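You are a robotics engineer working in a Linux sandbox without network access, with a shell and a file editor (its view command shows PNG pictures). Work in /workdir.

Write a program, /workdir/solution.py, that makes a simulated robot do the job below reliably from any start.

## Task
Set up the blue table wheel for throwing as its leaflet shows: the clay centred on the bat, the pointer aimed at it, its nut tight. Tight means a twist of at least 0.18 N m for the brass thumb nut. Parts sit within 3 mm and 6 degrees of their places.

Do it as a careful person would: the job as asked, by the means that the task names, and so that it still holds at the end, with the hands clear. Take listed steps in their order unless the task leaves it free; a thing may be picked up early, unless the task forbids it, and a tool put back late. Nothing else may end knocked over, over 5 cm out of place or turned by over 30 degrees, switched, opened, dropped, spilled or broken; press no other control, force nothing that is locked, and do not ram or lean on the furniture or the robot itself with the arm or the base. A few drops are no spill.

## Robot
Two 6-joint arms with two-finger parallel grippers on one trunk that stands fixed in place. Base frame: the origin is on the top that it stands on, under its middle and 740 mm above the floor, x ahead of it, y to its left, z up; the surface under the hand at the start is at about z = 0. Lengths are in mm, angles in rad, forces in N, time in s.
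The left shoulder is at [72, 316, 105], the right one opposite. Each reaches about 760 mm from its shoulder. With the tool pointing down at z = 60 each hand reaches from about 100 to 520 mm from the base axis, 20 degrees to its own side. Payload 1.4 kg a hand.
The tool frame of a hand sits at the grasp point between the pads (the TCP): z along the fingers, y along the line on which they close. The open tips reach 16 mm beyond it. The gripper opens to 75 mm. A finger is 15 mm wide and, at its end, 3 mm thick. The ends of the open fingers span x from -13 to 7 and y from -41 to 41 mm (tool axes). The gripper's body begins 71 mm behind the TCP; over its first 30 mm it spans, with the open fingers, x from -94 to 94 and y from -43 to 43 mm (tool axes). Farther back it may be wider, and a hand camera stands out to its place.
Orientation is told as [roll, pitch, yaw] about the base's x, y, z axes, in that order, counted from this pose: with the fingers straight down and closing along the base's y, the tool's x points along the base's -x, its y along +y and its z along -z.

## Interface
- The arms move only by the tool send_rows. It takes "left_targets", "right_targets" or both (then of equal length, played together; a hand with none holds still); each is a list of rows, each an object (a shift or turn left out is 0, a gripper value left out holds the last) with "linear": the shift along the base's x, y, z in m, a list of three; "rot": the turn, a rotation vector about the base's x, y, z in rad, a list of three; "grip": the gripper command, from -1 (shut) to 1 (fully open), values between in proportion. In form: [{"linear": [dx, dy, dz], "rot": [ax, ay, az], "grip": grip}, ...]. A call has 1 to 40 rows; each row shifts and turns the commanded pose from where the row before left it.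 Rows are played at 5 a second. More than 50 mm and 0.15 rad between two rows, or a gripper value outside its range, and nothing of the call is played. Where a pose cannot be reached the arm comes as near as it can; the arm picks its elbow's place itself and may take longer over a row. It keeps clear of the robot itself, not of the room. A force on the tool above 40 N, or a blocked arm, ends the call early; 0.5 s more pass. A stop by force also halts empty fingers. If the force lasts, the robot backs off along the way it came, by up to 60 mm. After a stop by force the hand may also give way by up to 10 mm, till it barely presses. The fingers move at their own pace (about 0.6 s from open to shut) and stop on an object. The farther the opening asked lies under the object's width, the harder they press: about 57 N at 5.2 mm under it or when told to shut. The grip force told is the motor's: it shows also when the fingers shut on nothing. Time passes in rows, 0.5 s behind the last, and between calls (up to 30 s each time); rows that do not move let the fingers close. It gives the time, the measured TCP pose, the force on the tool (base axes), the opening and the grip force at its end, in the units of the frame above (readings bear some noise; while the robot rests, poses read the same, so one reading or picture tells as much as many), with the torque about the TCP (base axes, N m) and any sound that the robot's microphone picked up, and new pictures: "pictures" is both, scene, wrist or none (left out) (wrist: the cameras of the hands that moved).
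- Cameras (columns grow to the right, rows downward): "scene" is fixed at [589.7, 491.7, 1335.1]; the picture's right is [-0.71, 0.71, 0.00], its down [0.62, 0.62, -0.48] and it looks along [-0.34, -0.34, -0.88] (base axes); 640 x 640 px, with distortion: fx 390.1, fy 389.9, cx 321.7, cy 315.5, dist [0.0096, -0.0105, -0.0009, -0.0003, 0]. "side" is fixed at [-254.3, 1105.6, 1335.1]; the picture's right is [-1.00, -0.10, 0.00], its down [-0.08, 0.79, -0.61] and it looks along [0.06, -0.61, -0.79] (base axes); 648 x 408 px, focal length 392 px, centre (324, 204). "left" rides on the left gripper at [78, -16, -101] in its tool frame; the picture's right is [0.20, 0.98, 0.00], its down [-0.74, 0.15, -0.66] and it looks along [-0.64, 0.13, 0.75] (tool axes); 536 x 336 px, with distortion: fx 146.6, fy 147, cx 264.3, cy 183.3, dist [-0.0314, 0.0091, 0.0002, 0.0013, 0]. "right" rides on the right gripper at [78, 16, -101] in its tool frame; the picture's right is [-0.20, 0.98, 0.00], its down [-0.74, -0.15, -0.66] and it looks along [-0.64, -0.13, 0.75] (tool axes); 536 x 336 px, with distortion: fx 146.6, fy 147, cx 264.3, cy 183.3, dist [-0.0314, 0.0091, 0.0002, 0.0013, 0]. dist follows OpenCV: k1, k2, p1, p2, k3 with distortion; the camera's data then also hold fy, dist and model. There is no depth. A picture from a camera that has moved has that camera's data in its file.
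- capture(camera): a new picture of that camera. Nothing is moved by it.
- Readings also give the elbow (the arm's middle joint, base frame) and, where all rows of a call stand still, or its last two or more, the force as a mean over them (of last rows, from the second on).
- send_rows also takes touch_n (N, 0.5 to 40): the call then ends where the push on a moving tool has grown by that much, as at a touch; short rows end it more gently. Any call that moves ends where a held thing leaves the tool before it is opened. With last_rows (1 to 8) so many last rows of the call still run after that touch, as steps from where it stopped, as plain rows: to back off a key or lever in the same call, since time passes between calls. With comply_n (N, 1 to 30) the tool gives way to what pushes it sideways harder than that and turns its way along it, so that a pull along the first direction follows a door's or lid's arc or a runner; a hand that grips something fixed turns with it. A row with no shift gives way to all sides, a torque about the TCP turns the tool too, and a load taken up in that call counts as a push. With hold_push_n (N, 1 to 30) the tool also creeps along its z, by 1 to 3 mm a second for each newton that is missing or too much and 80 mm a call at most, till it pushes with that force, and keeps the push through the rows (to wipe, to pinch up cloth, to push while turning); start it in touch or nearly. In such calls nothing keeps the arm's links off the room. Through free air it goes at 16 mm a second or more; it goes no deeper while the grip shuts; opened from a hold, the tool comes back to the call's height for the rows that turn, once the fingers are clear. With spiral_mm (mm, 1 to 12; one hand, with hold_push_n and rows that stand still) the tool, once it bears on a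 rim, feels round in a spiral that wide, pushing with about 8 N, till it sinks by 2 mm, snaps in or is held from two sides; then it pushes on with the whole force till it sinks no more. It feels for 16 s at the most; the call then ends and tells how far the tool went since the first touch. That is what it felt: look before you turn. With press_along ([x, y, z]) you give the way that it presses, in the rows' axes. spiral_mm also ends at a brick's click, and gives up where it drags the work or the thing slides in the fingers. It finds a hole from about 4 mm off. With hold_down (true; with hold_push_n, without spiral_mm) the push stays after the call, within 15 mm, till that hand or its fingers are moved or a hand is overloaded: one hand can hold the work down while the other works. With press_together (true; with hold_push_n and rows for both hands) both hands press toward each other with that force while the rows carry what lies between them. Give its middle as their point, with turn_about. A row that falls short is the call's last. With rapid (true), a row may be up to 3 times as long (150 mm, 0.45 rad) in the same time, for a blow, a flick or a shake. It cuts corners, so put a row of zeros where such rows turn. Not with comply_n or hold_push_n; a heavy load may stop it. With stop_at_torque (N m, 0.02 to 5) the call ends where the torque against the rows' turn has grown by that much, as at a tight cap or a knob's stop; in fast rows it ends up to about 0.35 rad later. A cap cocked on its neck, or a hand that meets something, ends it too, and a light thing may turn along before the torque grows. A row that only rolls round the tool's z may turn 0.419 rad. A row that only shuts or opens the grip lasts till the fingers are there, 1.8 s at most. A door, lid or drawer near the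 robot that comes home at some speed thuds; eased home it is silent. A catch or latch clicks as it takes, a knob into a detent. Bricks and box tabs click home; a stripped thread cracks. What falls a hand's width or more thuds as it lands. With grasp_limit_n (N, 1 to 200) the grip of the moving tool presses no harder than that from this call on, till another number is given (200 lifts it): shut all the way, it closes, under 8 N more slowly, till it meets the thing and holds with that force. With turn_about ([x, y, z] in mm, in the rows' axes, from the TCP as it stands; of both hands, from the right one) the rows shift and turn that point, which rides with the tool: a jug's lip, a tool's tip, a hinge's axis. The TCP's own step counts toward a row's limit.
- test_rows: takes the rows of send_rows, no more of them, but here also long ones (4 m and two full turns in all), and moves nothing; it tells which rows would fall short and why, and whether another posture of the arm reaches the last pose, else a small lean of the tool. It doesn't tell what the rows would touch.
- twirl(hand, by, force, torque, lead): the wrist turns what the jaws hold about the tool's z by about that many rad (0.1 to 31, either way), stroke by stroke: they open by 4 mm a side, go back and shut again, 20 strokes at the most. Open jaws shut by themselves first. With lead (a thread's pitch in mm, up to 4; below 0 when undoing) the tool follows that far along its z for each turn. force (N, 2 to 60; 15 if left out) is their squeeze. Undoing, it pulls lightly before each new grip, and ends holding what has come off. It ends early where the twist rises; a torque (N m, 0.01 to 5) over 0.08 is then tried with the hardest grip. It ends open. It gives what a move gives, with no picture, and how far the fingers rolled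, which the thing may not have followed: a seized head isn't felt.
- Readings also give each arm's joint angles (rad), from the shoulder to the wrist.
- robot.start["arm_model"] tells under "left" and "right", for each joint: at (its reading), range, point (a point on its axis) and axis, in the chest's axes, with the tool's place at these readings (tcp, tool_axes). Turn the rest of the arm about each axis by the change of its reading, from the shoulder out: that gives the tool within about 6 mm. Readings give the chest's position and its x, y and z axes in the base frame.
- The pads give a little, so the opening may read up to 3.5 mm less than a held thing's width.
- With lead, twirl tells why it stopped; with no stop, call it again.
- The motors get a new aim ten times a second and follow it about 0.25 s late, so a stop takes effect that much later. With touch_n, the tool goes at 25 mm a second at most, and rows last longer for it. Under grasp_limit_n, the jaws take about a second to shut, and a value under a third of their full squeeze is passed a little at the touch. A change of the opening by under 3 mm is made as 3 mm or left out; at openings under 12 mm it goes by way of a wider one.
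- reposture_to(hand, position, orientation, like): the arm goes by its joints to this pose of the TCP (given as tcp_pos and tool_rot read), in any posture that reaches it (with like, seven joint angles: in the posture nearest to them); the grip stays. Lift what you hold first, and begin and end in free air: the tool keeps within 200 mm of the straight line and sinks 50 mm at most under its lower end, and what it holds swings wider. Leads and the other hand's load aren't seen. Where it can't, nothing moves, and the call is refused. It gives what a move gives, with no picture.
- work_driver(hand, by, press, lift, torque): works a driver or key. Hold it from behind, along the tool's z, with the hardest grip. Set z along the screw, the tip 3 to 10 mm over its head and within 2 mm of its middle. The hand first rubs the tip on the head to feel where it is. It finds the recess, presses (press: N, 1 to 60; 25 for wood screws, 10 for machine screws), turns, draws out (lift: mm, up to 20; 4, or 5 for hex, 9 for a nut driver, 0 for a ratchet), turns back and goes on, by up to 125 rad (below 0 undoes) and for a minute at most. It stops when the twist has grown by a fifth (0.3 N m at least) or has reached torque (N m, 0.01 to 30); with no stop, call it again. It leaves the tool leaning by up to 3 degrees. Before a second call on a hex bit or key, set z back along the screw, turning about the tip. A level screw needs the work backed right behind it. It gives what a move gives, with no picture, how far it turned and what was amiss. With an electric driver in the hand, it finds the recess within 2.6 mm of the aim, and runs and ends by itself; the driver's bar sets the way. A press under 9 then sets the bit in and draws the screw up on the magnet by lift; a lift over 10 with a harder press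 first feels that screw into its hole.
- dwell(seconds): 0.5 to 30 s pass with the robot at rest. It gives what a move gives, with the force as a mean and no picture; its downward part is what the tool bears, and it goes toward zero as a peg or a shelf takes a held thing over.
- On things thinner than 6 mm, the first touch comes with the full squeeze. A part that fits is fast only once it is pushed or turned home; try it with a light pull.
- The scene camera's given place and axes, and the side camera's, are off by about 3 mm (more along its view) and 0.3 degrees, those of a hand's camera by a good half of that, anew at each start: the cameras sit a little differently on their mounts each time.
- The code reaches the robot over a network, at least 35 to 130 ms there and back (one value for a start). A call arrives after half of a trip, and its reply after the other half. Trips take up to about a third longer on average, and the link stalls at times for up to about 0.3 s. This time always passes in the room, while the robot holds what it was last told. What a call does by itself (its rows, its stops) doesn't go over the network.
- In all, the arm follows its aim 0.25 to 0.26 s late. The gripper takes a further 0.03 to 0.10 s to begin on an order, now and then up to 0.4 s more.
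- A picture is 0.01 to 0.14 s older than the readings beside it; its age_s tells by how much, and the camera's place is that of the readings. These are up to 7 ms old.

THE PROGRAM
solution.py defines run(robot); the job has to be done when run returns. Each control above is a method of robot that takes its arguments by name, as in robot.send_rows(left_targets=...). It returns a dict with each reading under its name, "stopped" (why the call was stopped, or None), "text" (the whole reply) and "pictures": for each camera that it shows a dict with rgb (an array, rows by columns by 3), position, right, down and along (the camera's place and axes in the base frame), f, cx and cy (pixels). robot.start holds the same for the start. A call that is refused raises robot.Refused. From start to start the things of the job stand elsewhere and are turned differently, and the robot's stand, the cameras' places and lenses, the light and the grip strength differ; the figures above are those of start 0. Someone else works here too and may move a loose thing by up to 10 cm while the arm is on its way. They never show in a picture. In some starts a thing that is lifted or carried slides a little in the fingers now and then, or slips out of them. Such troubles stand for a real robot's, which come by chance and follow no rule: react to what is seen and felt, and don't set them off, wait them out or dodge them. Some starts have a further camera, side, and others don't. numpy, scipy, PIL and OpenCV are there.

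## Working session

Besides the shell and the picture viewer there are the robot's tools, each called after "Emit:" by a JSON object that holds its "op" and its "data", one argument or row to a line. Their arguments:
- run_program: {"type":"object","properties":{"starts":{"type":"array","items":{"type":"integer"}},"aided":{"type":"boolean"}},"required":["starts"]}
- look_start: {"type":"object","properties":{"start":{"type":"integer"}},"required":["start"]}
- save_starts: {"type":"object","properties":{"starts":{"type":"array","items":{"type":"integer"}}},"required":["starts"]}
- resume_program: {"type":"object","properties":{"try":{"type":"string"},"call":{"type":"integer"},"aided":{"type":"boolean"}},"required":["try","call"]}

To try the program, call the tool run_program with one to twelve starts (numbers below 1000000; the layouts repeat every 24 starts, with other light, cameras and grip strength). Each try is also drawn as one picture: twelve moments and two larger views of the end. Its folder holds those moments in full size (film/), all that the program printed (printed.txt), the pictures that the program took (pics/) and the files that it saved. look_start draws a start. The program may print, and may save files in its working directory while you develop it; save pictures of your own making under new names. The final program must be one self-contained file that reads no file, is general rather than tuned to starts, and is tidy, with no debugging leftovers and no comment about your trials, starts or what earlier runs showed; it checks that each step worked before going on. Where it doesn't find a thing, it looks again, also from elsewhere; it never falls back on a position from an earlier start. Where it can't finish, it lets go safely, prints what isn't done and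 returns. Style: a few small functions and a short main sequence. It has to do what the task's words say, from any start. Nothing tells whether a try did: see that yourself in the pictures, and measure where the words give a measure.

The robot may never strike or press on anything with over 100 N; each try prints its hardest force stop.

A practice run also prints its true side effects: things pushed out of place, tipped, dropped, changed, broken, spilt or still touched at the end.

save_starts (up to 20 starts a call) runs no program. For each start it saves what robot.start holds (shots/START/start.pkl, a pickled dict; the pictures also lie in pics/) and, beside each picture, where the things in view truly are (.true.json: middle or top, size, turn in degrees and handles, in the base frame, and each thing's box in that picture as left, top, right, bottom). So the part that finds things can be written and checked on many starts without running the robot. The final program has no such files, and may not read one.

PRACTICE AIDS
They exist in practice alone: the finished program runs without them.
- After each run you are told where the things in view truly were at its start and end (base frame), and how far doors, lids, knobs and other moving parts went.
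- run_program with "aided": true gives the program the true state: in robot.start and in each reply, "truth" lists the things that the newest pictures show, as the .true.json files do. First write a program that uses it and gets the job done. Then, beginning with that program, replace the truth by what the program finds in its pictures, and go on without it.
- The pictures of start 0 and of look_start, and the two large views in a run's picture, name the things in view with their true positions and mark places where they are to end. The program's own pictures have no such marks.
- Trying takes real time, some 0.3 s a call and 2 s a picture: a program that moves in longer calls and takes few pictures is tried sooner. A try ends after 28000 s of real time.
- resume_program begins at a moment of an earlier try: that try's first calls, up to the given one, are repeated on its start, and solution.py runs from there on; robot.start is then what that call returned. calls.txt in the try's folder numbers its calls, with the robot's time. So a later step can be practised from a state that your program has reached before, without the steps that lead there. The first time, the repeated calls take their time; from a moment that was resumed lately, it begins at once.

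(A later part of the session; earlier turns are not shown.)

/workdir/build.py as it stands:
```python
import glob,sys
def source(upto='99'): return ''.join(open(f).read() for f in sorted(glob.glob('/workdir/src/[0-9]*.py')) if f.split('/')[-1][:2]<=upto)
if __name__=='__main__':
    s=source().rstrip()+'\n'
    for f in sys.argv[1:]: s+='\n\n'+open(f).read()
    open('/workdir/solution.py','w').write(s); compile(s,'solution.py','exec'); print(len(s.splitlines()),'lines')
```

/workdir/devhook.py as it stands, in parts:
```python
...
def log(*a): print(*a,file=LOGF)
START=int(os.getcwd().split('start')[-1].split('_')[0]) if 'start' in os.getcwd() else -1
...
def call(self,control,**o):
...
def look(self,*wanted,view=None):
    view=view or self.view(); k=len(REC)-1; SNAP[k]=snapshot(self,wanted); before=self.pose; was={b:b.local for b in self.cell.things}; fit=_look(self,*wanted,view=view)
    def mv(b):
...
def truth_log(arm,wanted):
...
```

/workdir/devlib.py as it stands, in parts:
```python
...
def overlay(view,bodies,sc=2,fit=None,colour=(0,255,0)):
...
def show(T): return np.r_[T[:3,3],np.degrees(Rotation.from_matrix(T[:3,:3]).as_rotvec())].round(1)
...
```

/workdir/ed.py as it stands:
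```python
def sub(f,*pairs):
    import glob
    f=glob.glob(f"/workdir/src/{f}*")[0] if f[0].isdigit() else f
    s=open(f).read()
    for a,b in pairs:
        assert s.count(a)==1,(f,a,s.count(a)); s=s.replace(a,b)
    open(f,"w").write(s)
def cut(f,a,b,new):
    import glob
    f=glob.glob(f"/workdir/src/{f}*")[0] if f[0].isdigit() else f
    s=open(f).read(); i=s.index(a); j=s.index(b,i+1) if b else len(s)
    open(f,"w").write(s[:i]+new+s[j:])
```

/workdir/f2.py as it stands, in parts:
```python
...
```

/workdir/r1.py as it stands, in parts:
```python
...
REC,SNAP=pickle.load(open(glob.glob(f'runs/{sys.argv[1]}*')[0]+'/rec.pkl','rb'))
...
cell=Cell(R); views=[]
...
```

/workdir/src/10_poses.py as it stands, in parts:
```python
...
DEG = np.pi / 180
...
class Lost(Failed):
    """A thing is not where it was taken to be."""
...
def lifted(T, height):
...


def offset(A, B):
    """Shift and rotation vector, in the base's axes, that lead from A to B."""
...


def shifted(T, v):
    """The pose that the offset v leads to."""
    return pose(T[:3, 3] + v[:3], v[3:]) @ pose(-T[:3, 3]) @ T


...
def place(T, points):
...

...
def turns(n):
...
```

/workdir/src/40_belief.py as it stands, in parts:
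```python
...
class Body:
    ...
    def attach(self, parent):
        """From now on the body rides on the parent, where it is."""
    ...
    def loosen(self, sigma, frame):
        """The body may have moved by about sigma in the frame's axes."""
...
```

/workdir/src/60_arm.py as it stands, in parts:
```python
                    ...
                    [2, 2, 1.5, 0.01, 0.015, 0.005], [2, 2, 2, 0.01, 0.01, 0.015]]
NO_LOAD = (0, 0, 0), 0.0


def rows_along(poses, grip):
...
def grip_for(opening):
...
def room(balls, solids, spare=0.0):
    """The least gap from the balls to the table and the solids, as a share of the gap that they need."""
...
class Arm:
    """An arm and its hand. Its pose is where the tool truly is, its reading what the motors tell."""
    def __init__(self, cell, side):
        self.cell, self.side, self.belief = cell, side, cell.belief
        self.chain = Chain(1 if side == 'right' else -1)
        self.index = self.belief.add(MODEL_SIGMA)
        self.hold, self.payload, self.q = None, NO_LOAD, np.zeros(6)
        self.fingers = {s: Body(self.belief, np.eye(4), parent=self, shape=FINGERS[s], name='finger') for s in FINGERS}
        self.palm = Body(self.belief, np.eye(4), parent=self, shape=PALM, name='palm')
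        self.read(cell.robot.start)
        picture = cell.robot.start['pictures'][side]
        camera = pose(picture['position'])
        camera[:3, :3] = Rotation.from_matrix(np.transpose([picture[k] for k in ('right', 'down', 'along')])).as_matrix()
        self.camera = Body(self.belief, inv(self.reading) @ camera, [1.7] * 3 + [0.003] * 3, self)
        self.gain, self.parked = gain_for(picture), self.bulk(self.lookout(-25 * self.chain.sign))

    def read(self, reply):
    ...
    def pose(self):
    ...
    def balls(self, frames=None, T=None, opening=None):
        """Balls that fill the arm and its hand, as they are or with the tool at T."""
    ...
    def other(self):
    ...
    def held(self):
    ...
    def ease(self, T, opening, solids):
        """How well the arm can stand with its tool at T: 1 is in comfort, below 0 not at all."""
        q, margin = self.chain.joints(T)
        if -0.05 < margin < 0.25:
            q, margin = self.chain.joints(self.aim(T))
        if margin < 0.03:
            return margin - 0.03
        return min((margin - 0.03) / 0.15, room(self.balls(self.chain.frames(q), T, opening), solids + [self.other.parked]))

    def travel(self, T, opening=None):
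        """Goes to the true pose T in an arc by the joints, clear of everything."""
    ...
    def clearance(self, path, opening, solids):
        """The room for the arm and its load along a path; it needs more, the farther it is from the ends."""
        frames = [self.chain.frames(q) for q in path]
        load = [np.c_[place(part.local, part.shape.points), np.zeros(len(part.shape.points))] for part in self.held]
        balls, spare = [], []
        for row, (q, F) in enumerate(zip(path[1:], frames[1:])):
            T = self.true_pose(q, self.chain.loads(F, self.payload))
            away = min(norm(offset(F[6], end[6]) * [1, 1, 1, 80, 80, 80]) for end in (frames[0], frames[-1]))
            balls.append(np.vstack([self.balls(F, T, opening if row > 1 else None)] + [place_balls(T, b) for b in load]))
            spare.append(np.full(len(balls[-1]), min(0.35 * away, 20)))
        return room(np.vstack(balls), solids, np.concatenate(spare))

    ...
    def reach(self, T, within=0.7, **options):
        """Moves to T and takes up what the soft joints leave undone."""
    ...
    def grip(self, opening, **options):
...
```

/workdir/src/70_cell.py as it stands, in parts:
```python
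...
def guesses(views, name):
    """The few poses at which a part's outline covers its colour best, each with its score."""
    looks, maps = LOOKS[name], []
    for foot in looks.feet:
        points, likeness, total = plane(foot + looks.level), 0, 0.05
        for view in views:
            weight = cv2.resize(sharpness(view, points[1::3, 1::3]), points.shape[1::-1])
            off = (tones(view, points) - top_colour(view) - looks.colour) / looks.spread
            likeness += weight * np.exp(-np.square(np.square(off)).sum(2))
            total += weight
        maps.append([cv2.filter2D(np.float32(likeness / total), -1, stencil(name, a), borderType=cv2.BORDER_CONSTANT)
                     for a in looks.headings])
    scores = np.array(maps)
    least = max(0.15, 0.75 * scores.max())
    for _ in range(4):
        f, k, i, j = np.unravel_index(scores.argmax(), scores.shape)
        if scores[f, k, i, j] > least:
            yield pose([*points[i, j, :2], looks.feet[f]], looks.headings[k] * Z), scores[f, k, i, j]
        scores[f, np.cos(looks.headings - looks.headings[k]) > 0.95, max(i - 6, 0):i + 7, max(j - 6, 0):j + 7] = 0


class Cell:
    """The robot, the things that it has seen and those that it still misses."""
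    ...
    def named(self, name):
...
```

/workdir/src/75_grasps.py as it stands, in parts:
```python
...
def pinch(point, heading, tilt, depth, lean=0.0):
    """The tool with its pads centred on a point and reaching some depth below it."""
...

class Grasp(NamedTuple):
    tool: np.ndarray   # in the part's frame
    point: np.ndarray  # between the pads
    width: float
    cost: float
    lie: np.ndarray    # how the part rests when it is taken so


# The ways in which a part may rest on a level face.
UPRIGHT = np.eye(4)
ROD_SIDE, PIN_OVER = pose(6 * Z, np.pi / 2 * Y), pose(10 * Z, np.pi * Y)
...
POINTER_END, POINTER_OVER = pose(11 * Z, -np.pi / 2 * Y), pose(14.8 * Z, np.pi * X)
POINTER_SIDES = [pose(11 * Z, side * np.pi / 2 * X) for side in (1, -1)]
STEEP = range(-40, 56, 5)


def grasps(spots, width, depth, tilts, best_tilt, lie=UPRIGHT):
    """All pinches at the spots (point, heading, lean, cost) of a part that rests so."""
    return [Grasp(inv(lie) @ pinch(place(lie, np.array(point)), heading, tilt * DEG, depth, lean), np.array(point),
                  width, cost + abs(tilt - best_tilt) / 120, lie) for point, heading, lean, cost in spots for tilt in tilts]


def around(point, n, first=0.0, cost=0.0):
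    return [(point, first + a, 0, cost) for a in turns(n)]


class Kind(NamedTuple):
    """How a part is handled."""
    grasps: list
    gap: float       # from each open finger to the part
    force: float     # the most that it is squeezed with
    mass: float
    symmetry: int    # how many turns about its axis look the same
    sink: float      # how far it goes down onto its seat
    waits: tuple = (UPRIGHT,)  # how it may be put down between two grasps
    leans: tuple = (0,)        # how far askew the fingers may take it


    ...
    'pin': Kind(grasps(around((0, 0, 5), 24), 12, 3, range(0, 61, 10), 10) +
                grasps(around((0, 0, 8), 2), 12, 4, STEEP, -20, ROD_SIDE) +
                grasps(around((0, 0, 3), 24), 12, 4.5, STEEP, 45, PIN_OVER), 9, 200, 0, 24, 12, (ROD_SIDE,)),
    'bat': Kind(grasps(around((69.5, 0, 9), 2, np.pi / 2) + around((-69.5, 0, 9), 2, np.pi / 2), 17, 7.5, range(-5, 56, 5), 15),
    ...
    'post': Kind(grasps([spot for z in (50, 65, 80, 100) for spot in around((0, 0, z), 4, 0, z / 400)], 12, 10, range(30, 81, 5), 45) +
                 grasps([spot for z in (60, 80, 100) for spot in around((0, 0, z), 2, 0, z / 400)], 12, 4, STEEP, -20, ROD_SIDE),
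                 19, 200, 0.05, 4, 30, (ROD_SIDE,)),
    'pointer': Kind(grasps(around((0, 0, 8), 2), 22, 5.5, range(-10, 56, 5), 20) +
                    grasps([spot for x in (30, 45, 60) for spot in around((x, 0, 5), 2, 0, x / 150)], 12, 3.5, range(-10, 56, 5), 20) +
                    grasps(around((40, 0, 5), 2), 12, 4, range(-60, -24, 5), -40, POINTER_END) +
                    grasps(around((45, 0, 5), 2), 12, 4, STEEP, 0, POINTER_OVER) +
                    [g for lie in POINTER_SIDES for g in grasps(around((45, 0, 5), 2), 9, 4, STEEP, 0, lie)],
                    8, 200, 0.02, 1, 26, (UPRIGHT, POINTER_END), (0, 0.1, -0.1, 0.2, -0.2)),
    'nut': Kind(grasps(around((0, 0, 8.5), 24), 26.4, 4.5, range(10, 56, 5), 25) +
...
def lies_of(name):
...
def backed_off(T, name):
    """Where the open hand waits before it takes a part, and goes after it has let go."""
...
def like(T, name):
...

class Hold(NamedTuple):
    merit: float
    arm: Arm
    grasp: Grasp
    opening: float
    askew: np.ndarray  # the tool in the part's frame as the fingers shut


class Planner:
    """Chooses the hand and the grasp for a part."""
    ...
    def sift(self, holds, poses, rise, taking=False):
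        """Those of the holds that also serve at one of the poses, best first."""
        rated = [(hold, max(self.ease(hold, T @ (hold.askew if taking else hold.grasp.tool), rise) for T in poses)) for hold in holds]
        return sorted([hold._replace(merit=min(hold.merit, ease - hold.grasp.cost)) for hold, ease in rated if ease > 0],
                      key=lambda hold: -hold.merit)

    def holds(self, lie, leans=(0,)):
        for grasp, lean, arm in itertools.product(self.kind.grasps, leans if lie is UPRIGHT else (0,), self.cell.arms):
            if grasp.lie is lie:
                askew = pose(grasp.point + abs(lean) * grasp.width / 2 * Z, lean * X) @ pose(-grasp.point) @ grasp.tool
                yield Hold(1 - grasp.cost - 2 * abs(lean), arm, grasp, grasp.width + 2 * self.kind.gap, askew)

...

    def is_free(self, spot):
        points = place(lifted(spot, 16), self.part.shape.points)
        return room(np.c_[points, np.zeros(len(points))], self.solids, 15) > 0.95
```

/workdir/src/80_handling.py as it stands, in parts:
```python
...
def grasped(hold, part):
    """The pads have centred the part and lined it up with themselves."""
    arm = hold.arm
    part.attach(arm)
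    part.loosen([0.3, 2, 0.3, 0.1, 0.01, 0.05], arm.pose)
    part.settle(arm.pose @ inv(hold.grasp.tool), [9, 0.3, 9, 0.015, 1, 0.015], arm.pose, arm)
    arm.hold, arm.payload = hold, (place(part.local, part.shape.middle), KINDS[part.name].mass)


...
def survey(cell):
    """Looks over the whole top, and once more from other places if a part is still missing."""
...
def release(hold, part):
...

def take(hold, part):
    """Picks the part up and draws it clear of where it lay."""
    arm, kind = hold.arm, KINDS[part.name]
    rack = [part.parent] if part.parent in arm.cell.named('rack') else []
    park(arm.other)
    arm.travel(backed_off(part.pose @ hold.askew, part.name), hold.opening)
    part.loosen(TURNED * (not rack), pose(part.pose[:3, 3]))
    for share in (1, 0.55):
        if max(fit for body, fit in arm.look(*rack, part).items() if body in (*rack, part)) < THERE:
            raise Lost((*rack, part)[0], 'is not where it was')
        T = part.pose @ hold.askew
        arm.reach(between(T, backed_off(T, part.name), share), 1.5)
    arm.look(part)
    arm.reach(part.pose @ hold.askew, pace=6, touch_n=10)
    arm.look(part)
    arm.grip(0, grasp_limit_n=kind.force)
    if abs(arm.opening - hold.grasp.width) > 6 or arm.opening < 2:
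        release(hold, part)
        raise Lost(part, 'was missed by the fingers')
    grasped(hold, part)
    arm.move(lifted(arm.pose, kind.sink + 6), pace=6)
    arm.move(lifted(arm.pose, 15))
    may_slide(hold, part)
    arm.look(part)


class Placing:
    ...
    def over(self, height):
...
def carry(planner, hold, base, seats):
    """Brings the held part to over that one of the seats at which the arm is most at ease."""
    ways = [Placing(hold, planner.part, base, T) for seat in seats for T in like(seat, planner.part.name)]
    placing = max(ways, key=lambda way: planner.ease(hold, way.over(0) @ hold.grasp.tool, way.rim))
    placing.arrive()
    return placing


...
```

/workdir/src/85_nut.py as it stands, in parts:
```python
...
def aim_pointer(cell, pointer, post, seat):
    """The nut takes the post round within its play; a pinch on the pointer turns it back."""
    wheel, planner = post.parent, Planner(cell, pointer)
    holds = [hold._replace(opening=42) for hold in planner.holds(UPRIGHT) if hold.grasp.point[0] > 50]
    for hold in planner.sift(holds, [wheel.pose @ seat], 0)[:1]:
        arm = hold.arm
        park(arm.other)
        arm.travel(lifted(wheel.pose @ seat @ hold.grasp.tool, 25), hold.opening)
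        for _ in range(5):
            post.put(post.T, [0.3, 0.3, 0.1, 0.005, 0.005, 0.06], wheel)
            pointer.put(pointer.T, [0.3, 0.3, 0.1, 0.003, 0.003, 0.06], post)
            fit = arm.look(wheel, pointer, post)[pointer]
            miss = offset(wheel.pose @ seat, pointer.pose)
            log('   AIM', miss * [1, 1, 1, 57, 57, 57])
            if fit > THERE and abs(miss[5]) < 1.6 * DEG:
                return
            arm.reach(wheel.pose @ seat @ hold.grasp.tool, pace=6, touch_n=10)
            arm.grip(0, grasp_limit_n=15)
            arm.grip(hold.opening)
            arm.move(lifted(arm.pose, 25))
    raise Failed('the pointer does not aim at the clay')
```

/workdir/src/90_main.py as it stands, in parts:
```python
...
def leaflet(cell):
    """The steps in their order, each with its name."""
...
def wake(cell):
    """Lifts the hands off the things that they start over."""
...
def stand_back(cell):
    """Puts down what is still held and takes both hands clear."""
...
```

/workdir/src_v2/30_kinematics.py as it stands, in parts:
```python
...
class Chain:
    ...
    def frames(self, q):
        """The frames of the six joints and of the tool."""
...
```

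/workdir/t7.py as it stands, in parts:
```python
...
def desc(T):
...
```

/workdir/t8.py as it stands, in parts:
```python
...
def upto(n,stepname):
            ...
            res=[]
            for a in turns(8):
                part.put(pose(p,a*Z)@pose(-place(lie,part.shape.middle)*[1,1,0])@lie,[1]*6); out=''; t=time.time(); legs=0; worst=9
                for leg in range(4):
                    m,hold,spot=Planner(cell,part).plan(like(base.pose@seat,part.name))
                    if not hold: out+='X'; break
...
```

```bash
cd /workdir && cat >> f2.py <<'E'
print('----')
bad=[r for r in rows if r[0]!='ok']
for r in sorted(bad,key=lambda r:-r[1]): print('bad',np.array(r[1:4]).round(),r[4])
print(sorted([round(r[4][3],2) for r in ok if r[4][2]>2.4])[:20])
import matplotlib; matplotlib.use('Agg'); import matplotlib.pyplot as plt
plt.figure(figsize=(7,5)); plt.scatter([r[4][2] for r in rows],[r[4][3] for r in rows],c=['g' if r[0]=='ok' else 'r' for r in rows],s=10); plt.grid(); plt.savefig('v/p.png')
E
python f2.py 2>&1 | sed -n '/----/,$p'
```

```text
----
bad [104. 252. 157.] [ 1.45  0.25  2.16  1.33  1.78 -0.29]
bad [100. 200. 176.] [ 1.76 -0.02  2.36  1.27  1.96 -0.64]
bad [ 93. 171. 172.] [-1.26 -0.24  2.53  0.99  1.42  0.8 ]
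bad [ 87. 139. 199.] [ 0.95 -0.78  2.78  0.26  1.25 -0.26]
bad [ 86. 128. 146.] [-1.02 -0.65  2.9   0.32  0.75 -0.85]
bad [ 78. 126. 208.] [ 0.5  -0.55  2.56  1.17  0.94 -1.63]
bad [ 75. 132. 197.] [-0.53 -0.55  2.6   1.03  1.68  1.02]
bad [ 73. 129. 187.] [-1.02 -0.46  2.6   1.17  1.05 -1.91]
bad [ 65. 102. 202.] [-0.92 -0.76  2.66  1.07  0.95 -1.27]
bad [ 60. 116. 248.] [ 0.09 -0.87  2.56  0.76  1.01 -0.57]
bad [ 56. 104. 240.] [ 1.23 -1.    2.65  0.6   1.65  0.07]
bad [ 56. 159. 194.] [-0.79 -0.55  2.65  0.55  1.49 -0.15]
bad [ 52. 101. 221.] [ 0.04 -0.61  2.54  1.46  2.39  1.9 ]
bad [ 47.  85. 191.] [ 0.61 -0.94  2.75  0.97  2.14  0.95]
bad [ 46.  83. 254.] [-0.86 -0.86  2.47  1.33  0.69 -1.32]
bad [ 41. 184. 225.] [-0.54 -0.32  2.36  1.08  1.57 -0.05]
bad [ 40.  77. 210.] [ 0.91 -0.89  2.65  1.25  2.48  1.42]
bad [ 39. 186. 206.] [-0.37 -0.26  2.4   1.06  1.58 -0.22]
bad [ 37.  77. 237.] [ 0.29 -1.03  2.6   1.02  2.02  0.62]
bad [ 34. 106. 228.] [ 0.54 -0.86  2.61  0.9   1.7   0.24]
bad [ 16. 133. 266.] [ 0.44 -0.66  2.38  1.09  1.48 -0.27]
[np.float64(-0.23), np.float64(-0.19), np.float64(-0.11), np.float64(-0.02), np.float64(0.05), np.float64(0.11), np.float64(0.12), np.float64(0.15), np.float64(0.16), np.float64(0.18), np.float64(0.2), np.float64(0.21), np.float64(0.23), np.float64(0.25), np.float64(0.27), np.float64(0.29), np.float64(0.3), np.float64(0.33), np.float64(0.33), np.float64(0.34)]
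Traceback (most recent call last):
  File "/workdir/f2.py", line 19, in <module>
    import matplotlib; matplotlib.use('Agg'); import matplotlib.pyplot as plt
    ^^^^^^^^^^^^^^^^^
ModuleNotFoundError: No module named 'matplotlib'
```

```bash
cd /workdir && for f in $(grep -l -E "left the tool|slipped" runs/*/log.txt); do echo "== $f"; grep -E "grasp_limit|left the tool|slipped|PLAN" $f | grep -B2 -E "left the tool|slipped" | sed -E 's/ +/ /g' | cut -c1-175; done
```

```text
== runs/016_start1/log.txt
PLAN pin right 0.75 False
190 t274.2 r n1 {'grasp_limit_n': 200} at [ 394. -178.4 48.2] want [0. 0. 0.] lag [-0.3 -0.2 -0.4] F [1.1 0.5 0.7] M [0.0, 0.01, 0.01] w 10.4 50.9 
191 t275.9 r n4 at [ 394.3 -179.3 67.4] want [ 0.4 -0. 20.1] lag [ 0.2 -0.9 -0.8] F [ 0.2 0.5 -2. ] M [0.01, -0.02, -0.03] w 0.0 36.6 stopped in row 4 (right hand): the held t
== runs/027_start48/log.txt
PLAN pan left 0.9 False [ 17.2 117.9 34.9 13.5 169.6 -17. ]
24 t49.5 l n1 {'grasp_limit_n': 200} at [378. 504.5 34.3] want [0. 0. 0.] lag [-0.2 0. -0.2] F [-0.6 -1.9 -0.3] M [0.03, 0.07, 0.03] w 3.4 57.0 
26 t51.9 l n1 at [379.3 505.3 69.6] want [ 0.1 -0.1 15. ] lag [-0.8 -0.7 2.1] F [-0.9 -1. -1. ] M [0.03, -0.02, 0.02] w 0.0 40.9 stopped in row 1 (left hand): the held thing l
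NOTE the pan slipped out of the fingers
== runs/028_start58/log.txt
PLAN ball left 0.96 False [ -3.2 0. 28.5 0. 160. 0. ]
191 t297.1 l n1 {'grasp_limit_n': 6} at [ 221.6 -165.4 29.2] want [0. 0. 0.] lag [ 0.1 0. -0.2] F [ 0.4 -1. -0.5] M [0.0, 0.01, 0.0] w 51.2 7.0 
195 t303.6 l n25 at [371.1 26.4 148.1] want [155.6 398.6 114.5] lag [ -3.3 -205.3 -19. ] F [ 0. -0.2 -0.5] M [-0.01, -0.01, 0.01] w 38.0 0.1 stopped in row 13 (left hand): the
NOTE the ball slipped out of the fingers
--
PLAN nut left 0.79 False [ -4.9 4.9 19.7 50.5 121.9 -23.5]
315 t479.7 l n1 {'grasp_limit_n': 200} at [ 518.1 -170.4 19.3] want [0. 0. 0.] lag [ 1.2 -0.2 0.4] F [-0.1 -0.2 -0.3] M [0.01, 0.0, -0.01] w 24.1 55.3 
NOTE the nut slipped out of the fingers
== runs/028_start59/log.txt
PLAN nut right 0.61 True [ -4.1 0. 21.5 0. 155. 0. ]
386 t591.0 r n1 {'grasp_limit_n': 200} at [ 569.8 -150.9 21. ] want [0. 0. 0.] lag [0.4 0.4 1.2] F [1.7 0. 2.6] M [-0.03, 0.03, 0.0] w 24.7 58.1 ['head pan, tilt: [0.3, 0.932]
390 t596.6 r n20 at [460.4 -50. 67.7] want [-297.5 153.2 -5.1] lag [188.9 -50.7 28. ] F [0. 0.5 0.2] M [0.04, 0.0, -0.02] w 0.0 43.3 stopped in row 10 (right hand): the held t
NOTE the nut slipped out of the fingers
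== runs/029_start59/log.txt
PLAN pointer left 0.48 True [ -0.6 0. 18.5 0. 180. 0. ]
323 t591.1 l n1 {'grasp_limit_n': 200} at [484.3 395.1 19.3] want [0. 0. 0.] lag [-2.4 -0.1 -0.5] F [-3.6 0. 1. ] M [0.03, 0.05, -0.01] w 21.4 58.8 ['head pan, tilt: [0.3, 0.9
327 t598.0 l n30 at [446.7 417. 58.9] want [-139.1 98.4 -27.3] lag [ 97.5 -77.8 22.9] F [ 0.3 -0.7 -0.3] M [0.01, -0.02, 0.01] w 0.0 44.8 stopped in row 10 (left hand): the he
NOTE the pointer slipped out of the fingers
```

```bash
cd /workdir && python - <<'E'
from ed import *
sub('60',
("self.hold, self.payload, self.q = None, NO_LOAD, np.zeros(6)","self.hold, self.payload, self.q, self.balked = None, NO_LOAD, np.zeros(6), []"),
("""        return min((margin - 0.03) / 0.15, room(self.balls(self.chain.frames(q), T, opening), solids + [self.other.parked]))
""","""        free = room(self.balls(self.chain.frames(q), T, opening), solids + [self.other.parked])
        unfolded = max(0.1, (FOLDED - q[2]) / 0.4)
        return min((margin - 0.03) / 0.15, free, unfolded) * 0.3 ** sum(apart(T, other) < 20 for other in self.balked)
"""),
("NO_LOAD = (0, 0, 0), 0.0\n","NO_LOAD = (0, 0, 0), 0.0\nFOLDED = 2.7  # with the elbow bent so far, the hand may meet the arm's own foot\n"),
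("away = min(norm(offset(F[6], end[6]) * [1, 1, 1, 80, 80, 80]) for end in (frames[0], frames[-1]))","away = min(apart(F[6], end[6]) for end in (frames[0], frames[-1]))"))
sub('10',("def shifted(T, v):","def apart(A, B):\n    return norm(offset(A, B) * [1, 1, 1, 80, 80, 80])\n\n\ndef shifted(T, v):"))
cut('75','class Grasp(','# The ways in which','''class Grasp(NamedTuple):
    tool: np.ndarray   # in the part's frame
    askew: np.ndarray  # the same before the fingers have lined the part up
    point: np.ndarray  # between the pads
    width: float
    cost: float
    lie: np.ndarray    # how the part rests when it is taken so


''')
cut('75','def grasps(','def around(','''def grasps(spots, width, depth, tilts, best_tilt, lie=UPRIGHT, skews=()):
    """All pinches at the spots (point, heading, lean, cost) of a part that rests so."""
    found = []
    for (point, heading, lean, cost), tilt, skew in itertools.product(spots, tilts, (0, *skews)):
        point = np.array(point, float)
        T = inv(lie) @ pinch(place(lie, point), heading, tilt * DEG, depth, lean)
        askew = pose(point + abs(skew) * width / 2 * lie[2, 2] * Z, skew * X) @ pose(-point) @ T
        found.append(Grasp(T, askew, point, width, cost + abs(tilt - best_tilt) / 120 + 0.4 * np.sqrt(abs(skew)) * 2, lie))
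    return found


''')
sub('75',("0.4 * np.sqrt(abs(skew)) * 2","0.8 * abs(skew) ** 0.5"),
("    leans: tuple = (0,)        # how far askew the fingers may take it\n",""),
("grasps(around((0, 0, 8), 2), 12, 4, STEEP, -20, ROD_SIDE)","grasps(around((0, 0, 8), 2), 12, 4, STEEP, -20, ROD_SIDE, (-0.5, -0.25, 0.25, 0.5))"),
("12, 4, STEEP, -20, ROD_SIDE),\n                 19","12, 4, STEEP, -20,\n                        ROD_SIDE, (-0.3, 0.3)), 19"),
("22, 5.5, range(-10, 56, 5), 20) +","22, 5.5, range(-10, 56, 5), 20, skews=SKEWS) +"),
("12, 3.5, range(-10, 56, 5), 20) +","12, 3.5, range(-10, 56, 5), 20,\n                           skews=SKEWS) +"),
("(UPRIGHT, POINTER_END), (0, 0.1, -0.1, 0.2, -0.2)),","(UPRIGHT, POINTER_END)),"),
("STEEP = range(-40, 56, 5)\n","STEEP = range(-40, 56, 5)\nSKEWS = -0.2, -0.1, 0.1, 0.2\n"),
("    askew: np.ndarray  # the tool in the part's frame as the fingers shut\n",""),
("(hold.askew if taking else hold.grasp.tool)","(hold.grasp.askew if taking else hold.grasp.tool)"))
cut('75','    def holds(','    def is_free','''    def holds(self, lie):
        gap = self.kind.gap if lie is UPRIGHT else 7
        return [Hold(1 - grasp.cost, arm, grasp, grasp.width + 2 * gap)
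                for grasp in self.kind.grasps if grasp.lie is lie for arm in self.cell.arms]

    def plan(self, T, seats, detour=True):
        """(merit, hold, spot): the hold for the part at T, and where to put it down if it can't go to a seat in one."""
        now = max(lies_of(self.part.name), key=lambda lie: (T @ inv(lie))[2, 2])
        first = self.sift(self.holds(now), [T], self.kind.sink * (now is UPRIGHT), taking=True)
        best = max([(hold.merit, hold, None) for hold in self.sift(first, seats, self.kind.sink)[:1]] + [(-9, None, None)],
                   key=lambda way: way[0])
        for lie in self.kind.waits:
            if best[0] < 0.3 and first and (lie is UPRIGHT or now is not UPRIGHT):
                last = self.sift([hold for hold in self.holds(lie) if hold.merit > 0.3], seats, self.kind.sink)[:24]
                for spot in self.spots(lie):
                    onward = self.sift(last, [spot], 0)
                    hither = onward and onward[0].merit - 0.35 > best[0] and self.bring(first[:30] if lie is now else first, spot)
                    if hither and min(hither[0].merit, onward[0].merit) - 0.35 > best[0]:
                        best = min(hither[0].merit, onward[0].merit) - 0.35, hither[0], spot
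        for spot in self.spots(now) if detour and first and best[1] is None else ():
            hither = self.bring(first[:30], spot)
            if hither and self.plan(spot, seats, False)[0] > -0.3:
                return hither[0].merit, hither[0], spot
        return best

    def bring(self, holds, spot):
        """The holds that can put the part down at a spot, if need be from just over it."""
        return self.sift(holds, like(lifted(spot, 4), self.part.name), 0)

    def spots(self, lie):
        """Free places round the wheel where the part may wait."""
        wheel, centred = self.cell.named('wheel')[0].pose, pose(-place(lie, self.part.shape.middle) * [1, 1, 0]) @ lie
        headings = turns(24)[:24 // self.kind.symmetry] if lie is UPRIGHT else turns(12)
        return filter(self.is_free, [pose(place(wheel, np.array([x, y, 0])) * [1, 1, 0], a * Z) @ centred
                                     for x, y in ((0, 220), (-100, -235), (-40, -215), (-30, 290)) for a in headings])

''')
sub('80',("""    part.attach(arm)
    part.loosen([0.3, 2,""","""    part.attach(arm)
    part.T = part.T @ hold.grasp.askew @ inv(hold.grasp.tool)
    part.loosen([0.3, 2,"""),
("arm.travel(backed_off(part.pose @ hold.askew, part.name), hold.opening)","arm.travel(backed_off(part.pose @ hold.grasp.askew, part.name), hold.opening)"),
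("        T = part.pose @ hold.askew\n","        T = part.pose @ hold.grasp.askew\n"),
("""    arm.reach(part.pose @ hold.askew, pace=6, touch_n=10)
    arm.look(part)
    arm.grip(0""","""    close_in(hold, part)
    arm.grip(0"""),
("def take(hold, part):",'''def close_in(hold, part):
    """Lowers the open fingers round the part."""
    arm = hold.arm
    for _ in range(2):
        T = part.pose @ hold.grasp.askew
        arm.reach(T, pace=6, touch_n=10)
        if norm(offset(arm.pose, T)[:3]) < 4:
            return arm.look(part)
    arm.balked.append(T)
    release(hold, part)
    raise Lost(part, 'cannot be reached so')


def take(hold, part):'''),
("""    for _ in range(4):
        planner = Planner(cell, part)
        merit, hold, spot = planner.plan(like(""","""    for _ in range(5):
        planner = Planner(cell, part)
        merit, hold, spot = planner.plan(part.pose, like("""),
("key=lambda way: planner.ease(hold, way.over(0) @ hold.grasp.tool, way.rim))","key=lambda way: planner.ease(hold, way.over(0 if base else 4) @ hold.grasp.tool, way.rim))"))
sub('85',("if hold.grasp.point[0] > 50]","if hold.grasp.point[0] > 50 and hold.merit > 0.2]"))
sub('t7.py',("plan(like(","plan(part.pose,like("))
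sub('t8.py',("plan(like(","plan(part.pose,like("))
E
python build.py devhook.py; (python t7.py 0 2 3 5 6 7 8 9 10 11 13 14 16 17 18 19 20 21 22 23 > t7.out 2>&1 &) ; time timeout 560 python t8.py 2 'first pin' post pointer nut; cat t7.out
```

```text
1743 lines
pin 1 [ 363. -300.] r0.1/1s rl-0.0/2s rl-0.0/2s rl-0.0/2s rl-0.0/2s rl-0.0/2s r0.1/1s r0.1/1s
pin 1 [210.  70.] ll-0.0/2s ll-0.0/2s ll-0.0/2s rl-0.0/2s l0.3/1s l0.3/1s l0.3/1s rl-0.0/2s
pin 1 [340. 320.] l0.3/0s l0.3/0s l0.3/0s l0.1/1s ll-0.0/2s ll-0.0/2s ll-0.0/2s ll-0.0/1s
pin 2 [ 363. -300.] X9.0/22s X9.0/21s X9.0/21s X9.0/21s X9.0/22s X9.0/22s X9.0/21s X9.0/22s
pin 2 [210.  70.] X9.0/34s X9.0/34s X9.0/33s X9.0/34s X9.0/34s X9.0/33s X9.0/33s X9.0/33s
0 wy230 |pan l0.90 |pan l0.67 |head l0.82 |pin l0.83 |pin r0.75 |bat l0.90 |ball l0.96 |post r0.80 |poin l0.53 via[358,489] l0.88 |nut l0.88 |l t40 95 |aim l0.56
2 wy130 |pan l0.84 |pan l0.73 |head l1.00 |pin r0.67 |pin r0.83 |bat r0.88 |ball l0.79 |post r0.84 |poin l0.58 |nut r0.83 |l t50 95 |aim l0.52
3 wy130 |pan l0.84 |pan l0.73 |head l1.00 |pin l0.75 |pin r0.83 |bat r0.88 |ball l0.71 |post r0.84 |poin l0.58 |nut r0.83 |l t50 95 |aim l0.52
5 wy130 |pan l0.84 |pan l0.73 |head l0.96 |pin l0.75 |pin r0.83 |bat r0.61 via[ 280,-105] l1.00 |ball l0.79 |post r0.84 |poin l0.29 via[419,328] l0.83 |nut r0.83 |l t50 95 |aim l0.52
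6 wy130 |pan l0.84 |pan l0.73 |head l1.00 |pin r0.67 |pin r0.83 |bat r0.88 |ball l0.79 |post r0.84 |poin l0.48 via[ 241,-127] l0.83 |nut r0.83 |l t50 95 |aim l0.52
7 wy130 |pan l0.84 |pan l0.73 |head l1.00 |pin l0.67 |pin r0.83 |bat r0.88 |ball l0.79 |post r0.84 |poin l0.48 via[328,459] l0.83 |nut r0.83 |l t50 95 |aim l0.52
8 wy130 |pan l0.84 |pan l0.73 |head l1.00 |pin r0.67 |pin r0.83 |bat r0.88 |ball l0.71 |post r0.84 |poin l0.40 via[328,459] l0.83 |nut r0.83 |l t50 95 |aim l0.52
9 wy230 |pan l0.90 |pan l0.67 |head l0.82 |pin l0.83 |pin l0.75 |bat l0.90 |ball l0.96 |post r0.80 |poin l0.44 via[358,489] l0.88 |nut r0.53 via[280, -5] l0.92 |l t40 95 |aim l0.56
10 wy230 |pan l0.90 |pan l0.67 |head l0.82 |pin l0.83 |pin l0.75 |bat l0.90 |ball l0.96 |post r0.80 |poin l0.88 |nut l0.79 |l t40 95 |aim l0.56
11 wy230 |pan l0.90 |pan l0.67 |head l0.82 |pin l0.83 |pin l0.75 |bat l0.90 |ball l0.96 |post r0.80 |poin l0.37 via[392,407] l0.88 |nut r0.57 via[280, -5] l0.92 |l t40 95 |aim l0.56
13 wy130 |pan l0.84 |pan l0.73 |head l1.00 |pin l0.67 |pin r0.83 |bat r0.65 via[ 280,-105] l1.00 |ball l0.79 |post r0.84 |poin l0.17 via[380,306] l0.67 |nut r0.83 |l t50 95 |aim l0.52
14 wy230 |pan l0.90 |pan l0.67 |head l0.82 |pin l0.83 |pin r0.75 |bat l0.90 |ball l0.96 |post r0.80 |poin l0.40 via[358,489] l0.88 |nut r0.53 via[280, -5] l0.92 |l t40 95 |aim l0.56
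16 wy130 |pan l0.84 |pan l0.73 |head r0.83 |pin r0.67 |pin r0.83 |bat r0.88 |ball l0.88 |post r0.84 |poin l0.42 |nut r0.83 |l t50 95 |aim l0.52
17 wy130 |pan l0.84 |pan l0.73 |head r0.81 |pin r0.67 |pin r0.83 |bat r0.88 |ball l0.79 |post r0.84 |poin l0.40 via[328,459] l0.83 |nut r0.83 |l t50 95 |aim l0.52
18 wy130 |pan l0.84 |pan l0.73 |head r0.79 |pin r0.67 |pin r0.83 |bat r0.88 |ball l0.71 |post r0.84 |poin l0.12 via[319,-83] l0.58 |nut r0.83 |l t50 95 |aim l0.52
19 wy130 |pan l0.84 |pan l0.73 |head l1.00 |pin r0.67 |pin r0.83 |bat r0.88 |ball l0.35 |post r0.84 |poin l0.46 |nut r0.83 |l t50 95 |aim l0.52
20 wy130 |pan l0.84 |pan l0.73 |head l1.00 |pin r0.67 |pin r0.83 |bat r0.88 |ball l0.79 |post r0.84 |poin l0.10 via[ 241,-127] l0.83 |nut r0.53 via[ 280,-105] l0.88 |l t50 95 |aim l0.52
21 wy130 |pan l0.84 |pan l0.73 |head l1.00 |pin r0.67 |pin r0.83 |bat r0.88 |ball l0.60 |post r0.84 |poin l0.83 |nut r0.83 |l t50 95 |aim l0.52
22 wy130 |pan l0.84 |pan l0.73 |head l1.00 |pin r0.67 |pin r0.83 |bat r0.88 |ball l0.71 |post r0.84 |poin l0.48 via[ 241,-127] l0.83 |nut r0.83 |l t50 95 |aim l0.52
23 wy130 |pan l0.84 |pan l0.73 |head r0.83 |pin r0.67 |pin r0.83 |bat r0.88 |ball l0.79 |post r0.84 |poin l0.40 via[328,459] l0.83 |nut r0.83 |l t50 95 |aim l0.52
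real	9m20.009s
user	9m2.154s
sys	0m0.185s
```

```bash
cd /workdir && python - <<'E'
from ed import *
sub('60',
("FOLDED = 2.7  # with the elbow bent so far, the hand may meet the arm's own foot\n",""),
("""        free = room(self.balls(self.chain.frames(q), T, opening), solids + [self.other.parked])
        unfolded = max(0.1, (FOLDED - q[2]) / 0.4)
        return min((margin - 0.03) / 0.15, free, unfolded) * 0.3 ** sum(apart(T, other) < 20 for other in self.balked)
""","""        balls = self.balls(self.chain.frames(q), T, opening)
        from_foot = norm(place(T, np.array([-80, 0, -75]))[:2] - self.chain.links[0, :2])
        ease = min((margin - 0.03) / 0.15, max(0.1, from_foot / 70 - 1.2), room(balls, solids + [self.other.parked]))
        return ease * 0.3 ** sum(apart(T, other) < 20 for other in self.balked)
"""))
E
cat > f3.py <<'E'
exec(open('t8.py').read().split("n=int(")[0])
cell,part,base,seat=upto(2,sys.argv[1]); W=cell.named('wheel')[0].pose[:3,3]; lies=lies_of(part.name); P=Planner(cell,part); now=lies[int(sys.argv[2])]; seats=like(base.pose@seat,part.name)
T=pose(W+[-40,190,0],1.5*Z)@pose(-place(now,part.shape.middle)*[1,1,0])@now
first=P.sift(P.holds(now),[T],0,True); print('first',len(first),[(h.arm.side[0],desc(T@h.grasp.tool),round(h.merit,2)) for h in first[:40:3]])
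for lie in P.kind.waits:
    last=P.sift(P.holds(lie),seats,P.kind.sink); print('last',len(last),[(h.arm.side[0],desc(lie@h.grasp.tool),round(h.merit,2)) for h in last[:12]])
    for spot in list(P.spots(lie))[:14]:
        on=P.sift(last,[spot],0); hi=P.bring(first,spot); print(show(spot),len(on),len(hi),[(desc(spot@h.grasp.tool),round(h.merit,2)) for h in on[:1]+hi[:1]])
E
python f3.py 'first pin' 2; python f3.py pointer 2
```

```text
first 147 [('l', 'h-79t45', 1.0), ('l', 'h-34t45', 1.0), ('l', 'h11t45', 1.0), ('l', 'h-64t50', 0.96), ('l', 'h-34t40', 0.96), ('l', 'h-19t50', 0.96), ('l', 'h11t40', 0.96), ('l', 'h-79t35', 0.92), ('l', 'h-34t35', 0.92), ('l', 'h11t35', 0.92), ('l', 'h-64t30', 0.88), ('l', 'h-19t30', 0.88), ('l', 'h26t30', 0.88), ('l', 'h-64t25', 0.83)]
last 35 [('l', 'h-0t-5', np.float64(0.58)), ('l', 'h180t55', 0.38), ('l', 'h180t50', np.float64(0.34)), ('l', 'h-0t-10', np.float64(0.33)), ('l', 'h-0t-5', np.float64(0.18)), ('l', 'h-0t-5', np.float64(0.18)), ('l', 'h-0t-15', np.float64(0.09)), ('r', 'h-0t-15', np.float64(0.09)), ('l', 'h-0t-5', np.float64(0.01)), ('l', 'h-0t-5', np.float64(0.01)), ('l', 'h180t55', -0.02), ('l', 'h180t55', -0.02)]
[381. 350.   6.   0.  90.   0.] 15 0 [('h-0t-5', np.float64(0.58))]
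[380.9 350.5   6.  -23.5  87.8  23.5] 15 0 [('h30t-5', np.float64(0.58))]
[380.5 350.9   6.  -46.7  80.9  46.7] 15 0 [('h60t-5', np.float64(0.58))]
[380.  351.    6.  -69.3  69.3  69.3] 15 0 [('h90t-5', np.float64(0.58))]
[379.5 350.9   6.  -90.7  52.4  90.7] 25 0 [('h120t-5', np.float64(0.58))]
[ 379.1  350.5    6.  -110.4   29.6  110.4] 10 0 [('h-30t50', np.float64(0.34))]
[ 379.   350.     6.  -127.3    0.   127.3] 10 0 [('h-0t50', np.float64(0.34))]
[ 379.1  349.5    6.   110.4   29.6 -110.4] 0 0 []
[379.5 349.1   6.   90.7  52.4 -90.7] 0 0 []
[380.  349.    6.   69.3  69.3 -69.3] 0 0 []
[380.5 349.1   6.   46.7  80.9 -46.7] 0 0 []
[380.9 349.5   6.   23.5  87.8 -23.5] 10 0 [('h-30t-5', np.float64(0.58))]
[ 281. -105.    6.    0.   90.    0.] 5 0 [('h-0t-15', np.float64(0.09))]
[ 280.9 -104.5    6.   -23.5   87.8   23.5] 25 0 [('h30t-5', np.float64(0.58))]
first 14 [('l', 'h86t0', 1.0), ('l', 'h86t-15', 0.88), ('l', 'h-94t25', 0.79), ('l', 'h86t-35', 0.71), ('l', 'h86t-40', np.float64(0.14))]
last 115 [('l', 'h180t40', 0.83), ('l', 'h180t45', 0.79), ('l', 'h180t50', 0.75), ('l', 'h180t55', 0.71), ('l', 'h180t35', 0.68), ('l', 'h180t40', 0.63), ('l', 'h180t45', 0.59), ('l', 'h180t40', 0.58), ('l', 'h180t40', 0.58), ('l', 'h180t35', 0.57), ('l', 'h180t50', 0.55), ('l', 'h180t45', 0.54)]
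[335.5 350.    0.    0.    0.    0. ] 0 0 []
[337.  338.5   0.    0.    0.   15. ] 0 0 []
[341.5 327.8   0.    0.    0.   30. ] 0 0 []
[348.5 318.5   0.    0.    0.   45. ] 0 0 []
[357.8 311.5   0.    0.    0.   60. ] 0 0 []
[368.5 307.    0.    0.    0.   75. ] 0 0 []
[380.  305.5   0.    0.    0.   90. ] 45 0 [('h-90t40', np.float64(0.67))]
[391.5 307.    0.    0.    0.  105. ] 95 0 [('h-75t40', 0.83)]
[402.2 311.5   0.    0.    0.  120. ] 95 0 [('h-60t40', 0.83)]
[411.5 318.5   0.    0.    0.  135. ] 95 0 [('h-45t40', 0.83)]
[418.5 327.8   0.    0.    0.  150. ] 95 0 [('h-30t40', 0.83)]
[423.  338.5   0.    0.    0.  165. ] 95 0 [('h-15t40', 0.83)]
[424.5 350.    0.    0.    0.  180. ] 95 0 [('h-0t40', 0.83)]
[ 423.   361.5    0.    -0.    -0.  -165. ] 95 0 [('h15t40', 0.83)]
last 8 [('l', 'h180t-40', 1.0), ('l', 'h180t-45', 0.96), ('l', 'h180t-35', 0.96), ('l', 'h180t-50', 0.92), ('l', 'h180t-30', 0.92), ('l', 'h180t-55', 0.88), ('l', 'h180t-60', 0.83), ('l', 'h180t-25', np.float64(0.79))]
[387.4 350.   11.   -0.  -90.   -0. ] 0 0 []
[386.4 353.7  11.   23.5 -87.8  23.5] 0 0 []
[383.7 356.4  11.   46.7 -80.9  46.7] 0 0 []
[380.  357.4  11.   69.3 -69.3  69.3] 0 0 []
[376.3 356.4  11.   90.7 -52.4  90.7] 0 9 [('h-60t65', 0.79)]
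[373.6 353.7  11.  110.4 -29.6 110.4] 0 5 [('h-30t65', 0.79)]
[372.6 350.   11.  127.3  -0.  127.3] 0 5 [('h-0t65', 0.79)]
[ 373.6  346.3   11.  -110.4  -29.6 -110.4] 0 0 []
[376.3 343.6  11.  -90.7 -52.4 -90.7] 0 0 []
[380.  342.6  11.  -69.3 -69.3 -69.3] 8 0 [('h90t-35', np.float64(0.95))]
[383.7 343.6  11.  -46.7 -80.9 -46.7] 8 0 [('h120t-40', 1.0)]
[386.4 346.3  11.  -23.5 -87.8 -23.5] 0 0 []
[ 287.4 -105.    11.    -0.   -90.    -0. ] 7 0 [('h180t-40', 1.0)]
[ 286.4 -101.3   11.    23.5  -87.8   23.5] 0 0 []
```

```bash
cd /workdir && python - <<'E'
from ed import *
sub('75',
("grasps(around((0, 0, 8), 2), 12, 4, STEEP, -20, ROD_SIDE, (-0.5, -0.25, 0.25, 0.5))","grasps(around((0, 0, 8), 2) + around((0, 0, 10.5), 2, 0, 0.1), 12, 4, STEEP, -30, ROD_SIDE, (-0.5, -0.25, 0.25, 0.5))"),
("range(-60, -24, 5), -40, POINTER_END)","range(-60, 41, 5), -40, POINTER_END)"),
("""        for spot in self.spots(now) if detour and first and best[1] is None else ():
            hither = self.bring(first[:30], spot)
""","""        for spot in self.spots(now, *self.kind.waits) if detour and first and best[1] is None else ():
            hither = self.bring(first[:60], spot)
"""),
("self.bring(first[:30] if lie is now else first, spot)","self.bring(first[:30 if lie is now else 120], spot)"),
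("like(lifted(spot, 4), self.part.name), 0)","like(lifted(spot, drop_at(spot)), self.part.name), 0)"),
("class Hold(","""def drop_at(spot):
    \"\"\"A part that is not upright may be let go this far over the top.\"\"\"
    return 0 if spot[2, 2] > 0.9 else 10


class Hold("""),
("""        \"\"\"The holds that can put the part down at a spot, if need be from just over it.\"\"\"\n""",""))
cut('75','    def spots(','    def is_free','''    def spots(self, *lies):
        """Free places round the wheel where the part may wait."""
        wheel = self.cell.named('wheel')[0].pose
        for lie, (x, y) in itertools.product(lies, ((0, 220), (-100, -235), (-40, -215), (-30, 290))):
            centred = pose(-place(lie, self.part.shape.middle) * [1, 1, 0]) @ lie
            for heading in turns(24)[:24 // self.kind.symmetry] if lie is UPRIGHT else turns(12):
                spot = pose(place(wheel, np.array([x, y, 0])) * [1, 1, 0], heading * Z) @ centred
                if self.is_free(spot):
                    yield spot

''')
sub('80',("way.over(0 if base else 4)","way.over(drop_at(way.seat))"))
E
sed -i 's/for a in turns(8):/for a in turns(6)+.2:/' t8.py
(timeout 570 python t8.py 2 'first pin' post > t8a.out 2>&1 &) ; timeout 570 python t8.py 2 pointer nut; cat t8a.out
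```

```text
pointer 0 [493. 351.] ll0.5/3s ll0.4/4s l0.8/1s l0.8/1s ll0.5/3s ll0.5/4s
pointer 0 [210.  70.] ll0.5/4s l0.6/1s l0.5/1s l0.7/1s ll0.3/4s ll0.5/4s
pointer 0 [340. 320.] ll0.5/3s ll0.4/3s l0.8/1s l0.8/1s ll0.5/3s ll0.5/3s
pointer 1 [493. 351.] ll0.2/2s ll0.4/2s ll0.2/2s ll0.2/2s ll0.4/2s l0.5/0s
pointer 1 [210.  70.] l0.8/0s l0.3/0s rl0.3/2s ll0.5/2s ll0.4/2s rl0.3/2s
pointer 1 [340. 320.] ll0.4/2s ll0.5/2s ll0.6/2s ll0.4/2s l0.8/0s l1.0/0s
pointer 2 [493. 351.] lll-0.2/4s lll-0.2/4s ll0.4/2s ll0.4/2s lll-0.2/4s lll-0.2/4s
pointer 2 [210.  70.] lll-0.2/4s lll-0.3/4s ll0.4/2s ll0.4/2s ll-0.2/2s lll-0.2/4s
pointer 2 [340. 320.] ll-0.2/2s ll-0.2/2s ll0.4/2s ll0.4/2s lll0.1/4s lll-0.2/4s
pointer 3 [493. 351.] lll-0.3/4s lll-0.3/4s ll-0.1/2s lll0.5/4s lll-0.3/4s lll-0.3/4s
pointer 3 [210.  70.] lll-0.3/4s lll0.5/4s lll0.5/4s ll0.5/2s ll0.5/2s lll-0.3/4s
pointer 3 [340. 320.] ll0.3/2s ll0.5/2s ll0.4/2s lll0.5/4s lll0.5/4s lll-0.3/4s
pointer 4 [493. 351.] llll-0.3/6s llll-0.3/6s ll-0.1/2s lll0.5/4s llll-0.3/6s llll-0.3/6s
pointer 4 [210.  70.] llll-0.3/6s lll0.5/4s lll0.5/4s ll0.5/2s ll0.5/2s rl0.1/2s
pointer 4 [340. 320.] ll0.3/2s ll0.5/2s ll0.5/2s lll0.5/4s lll0.4/4s llll-0.3/6s
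nut 0 [ 552. -217.] r0.8/0s r0.8/0s r0.8/0s r0.8/0s r0.8/0s r0.8/0s
nut 0 [210.  70.] l0.9/0s l0.9/0s l0.9/0s l0.9/0s l0.9/0s l0.9/0s
nut 0 [340. 320.] l0.9/0s l0.9/0s l0.9/0s l0.9/0s l0.9/0s l0.9/0s
nut 1 [ 552. -217.] rr0.3/3s rr0.6/3s r0.5/0s r0.5/0s r1.0/0s rr0.2/3s
nut 1 [210.  70.] ll0.6/4s ll0.6/3s r0.8/0s l1.0/0s l1.0/0s r0.4/0s
nut 1 [340. 320.] l0.9/0s l1.0/0s l1.0/0s l0.6/0s ll0.7/3s ll0.7/3s
nut 2 [ 552. -217.] rr0.6/3s rr0.6/3s rr0.6/3s rr0.6/3s rr0.6/3s rr0.6/3s
nut 2 [210.  70.] rr0.6/4s rr0.6/4s rr0.6/4s rr0.6/4s rr0.6/4s rr0.6/4s
nut 2 [340. 320.] ll0.6/3s ll0.6/3s ll0.6/3s ll0.6/3s ll0.6/3s ll0.6/3s
pin 1 [ 363. -300.] rr0.1/5s rr0.5/4s rr0.2/5s rr0.3/6s rl0.5/4s r0.8/1s
pin 1 [210.  70.] ll0.5/5s ll0.5/5s l0.3/1s l0.8/1s l0.9/1s rr0.5/4s
pin 1 [340. 320.] l0.8/1s l0.9/1s l0.9/1s l0.3/1s ll0.5/4s ll0.5/4s
pin 2 [ 363. -300.] rr0.5/4s rr0.5/4s rr0.5/4s rr0.5/4s rr0.5/4s rr0.5/4s
pin 2 [210.  70.] rr0.5/4s rr0.5/4s rr0.5/4s rr0.5/4s rr0.5/4s rr0.5/4s
pin 2 [340. 320.] ll0.5/3s ll0.5/4s ll0.5/4s ll0.5/4s ll0.5/4s ll0.5/4s
post 1 [ 458. -289.] rr0.2/3s rr0.5/2s rr0.3/2s rr0.2/2s r0.8/0s r0.3/2s
post 1 [210.  70.] lr0.4/3s lr0.4/2s r0.7/1s r0.5/1s lr0.2/3s rr0.3/3s
post 1 [340. 320.] lr0.2/2s lr0.1/3s lr0.2/2s lr0.3/3s lr0.4/2s lr0.4/2s
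```

```bash
cd /workdir && cat >> devhook.py <<'E'
_find=find_again; _best=best_pose
def best_pose(cell,part,views,point,reach):
    t=time.time(); f=_best(cell,part,views,point,reach); log('   HUNT',part.name,len(views),point.round(),reach,'->',round(f,2),show(part.pose),f'{time.time()-t:.0f}s'); truth_log(cell.arms[0],[part])
    for v in views[-3:]: cv2.imwrite(f'ov/h{len(REC):03d}_{views.index(v)}.jpg',overlay(v,[part],2),[1,88])
    return f
def find_again(cell,part):
    _find(cell,part); log('   FOUND',part.name,show(part.pose)); truth_log(cell.arms[0],[part])
E
cat > xdrop.py <<'E'
DROP=dict(left=None,done={}); _send=Arm.send; _grasped=grasped; DICE=np.random.default_rng(START+1000)
def grasped(hold,part):
    _grasped(hold,part); DROP['left']=None
    if DROP['done'].get(part,0)<1: DROP['left']=int(DICE.integers(3,22)); DROP['done'][part]=DROP['done'].get(part,0)+1
def send(self,readings,opening=None,**o):
    if self.held and DROP['left'] is not None and 'pictures' not in o:
        j=DROP['left']
        if j<len(readings):
            rows=rows_along([self.reading,*(list(readings)+[readings[-1]]*3)[:j+3]],None); rows[j]['grip']=grip_for(self.opening+16); DROP['left']=None
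            r=self.call('send_rows',**{self.side+'_targets':rows}); log('NOTE DROP',self.held[0].name,self.pose[:3,3].round())
            raise Lost(self.held[0],'slipped out of the fingers')
        DROP['left']-=len(readings)
    return _send(self,readings,opening,**o)
Arm.send=send
def go(robot):
    cell=Cell(robot); wake(cell); survey(cell); steps=leaflet(cell)
    for name in list(steps)[:10]:
        log('STEP',name)
        try: steps[name]()
        except Failed as e:
            log('FAILED',e); print('FAILED',name,e); stand_back(cell)
            if name in('head','bat','post'): break
    stand_back(cell)
E
python build.py devhook.py xdrop.py
```

```text
1782 lines
```

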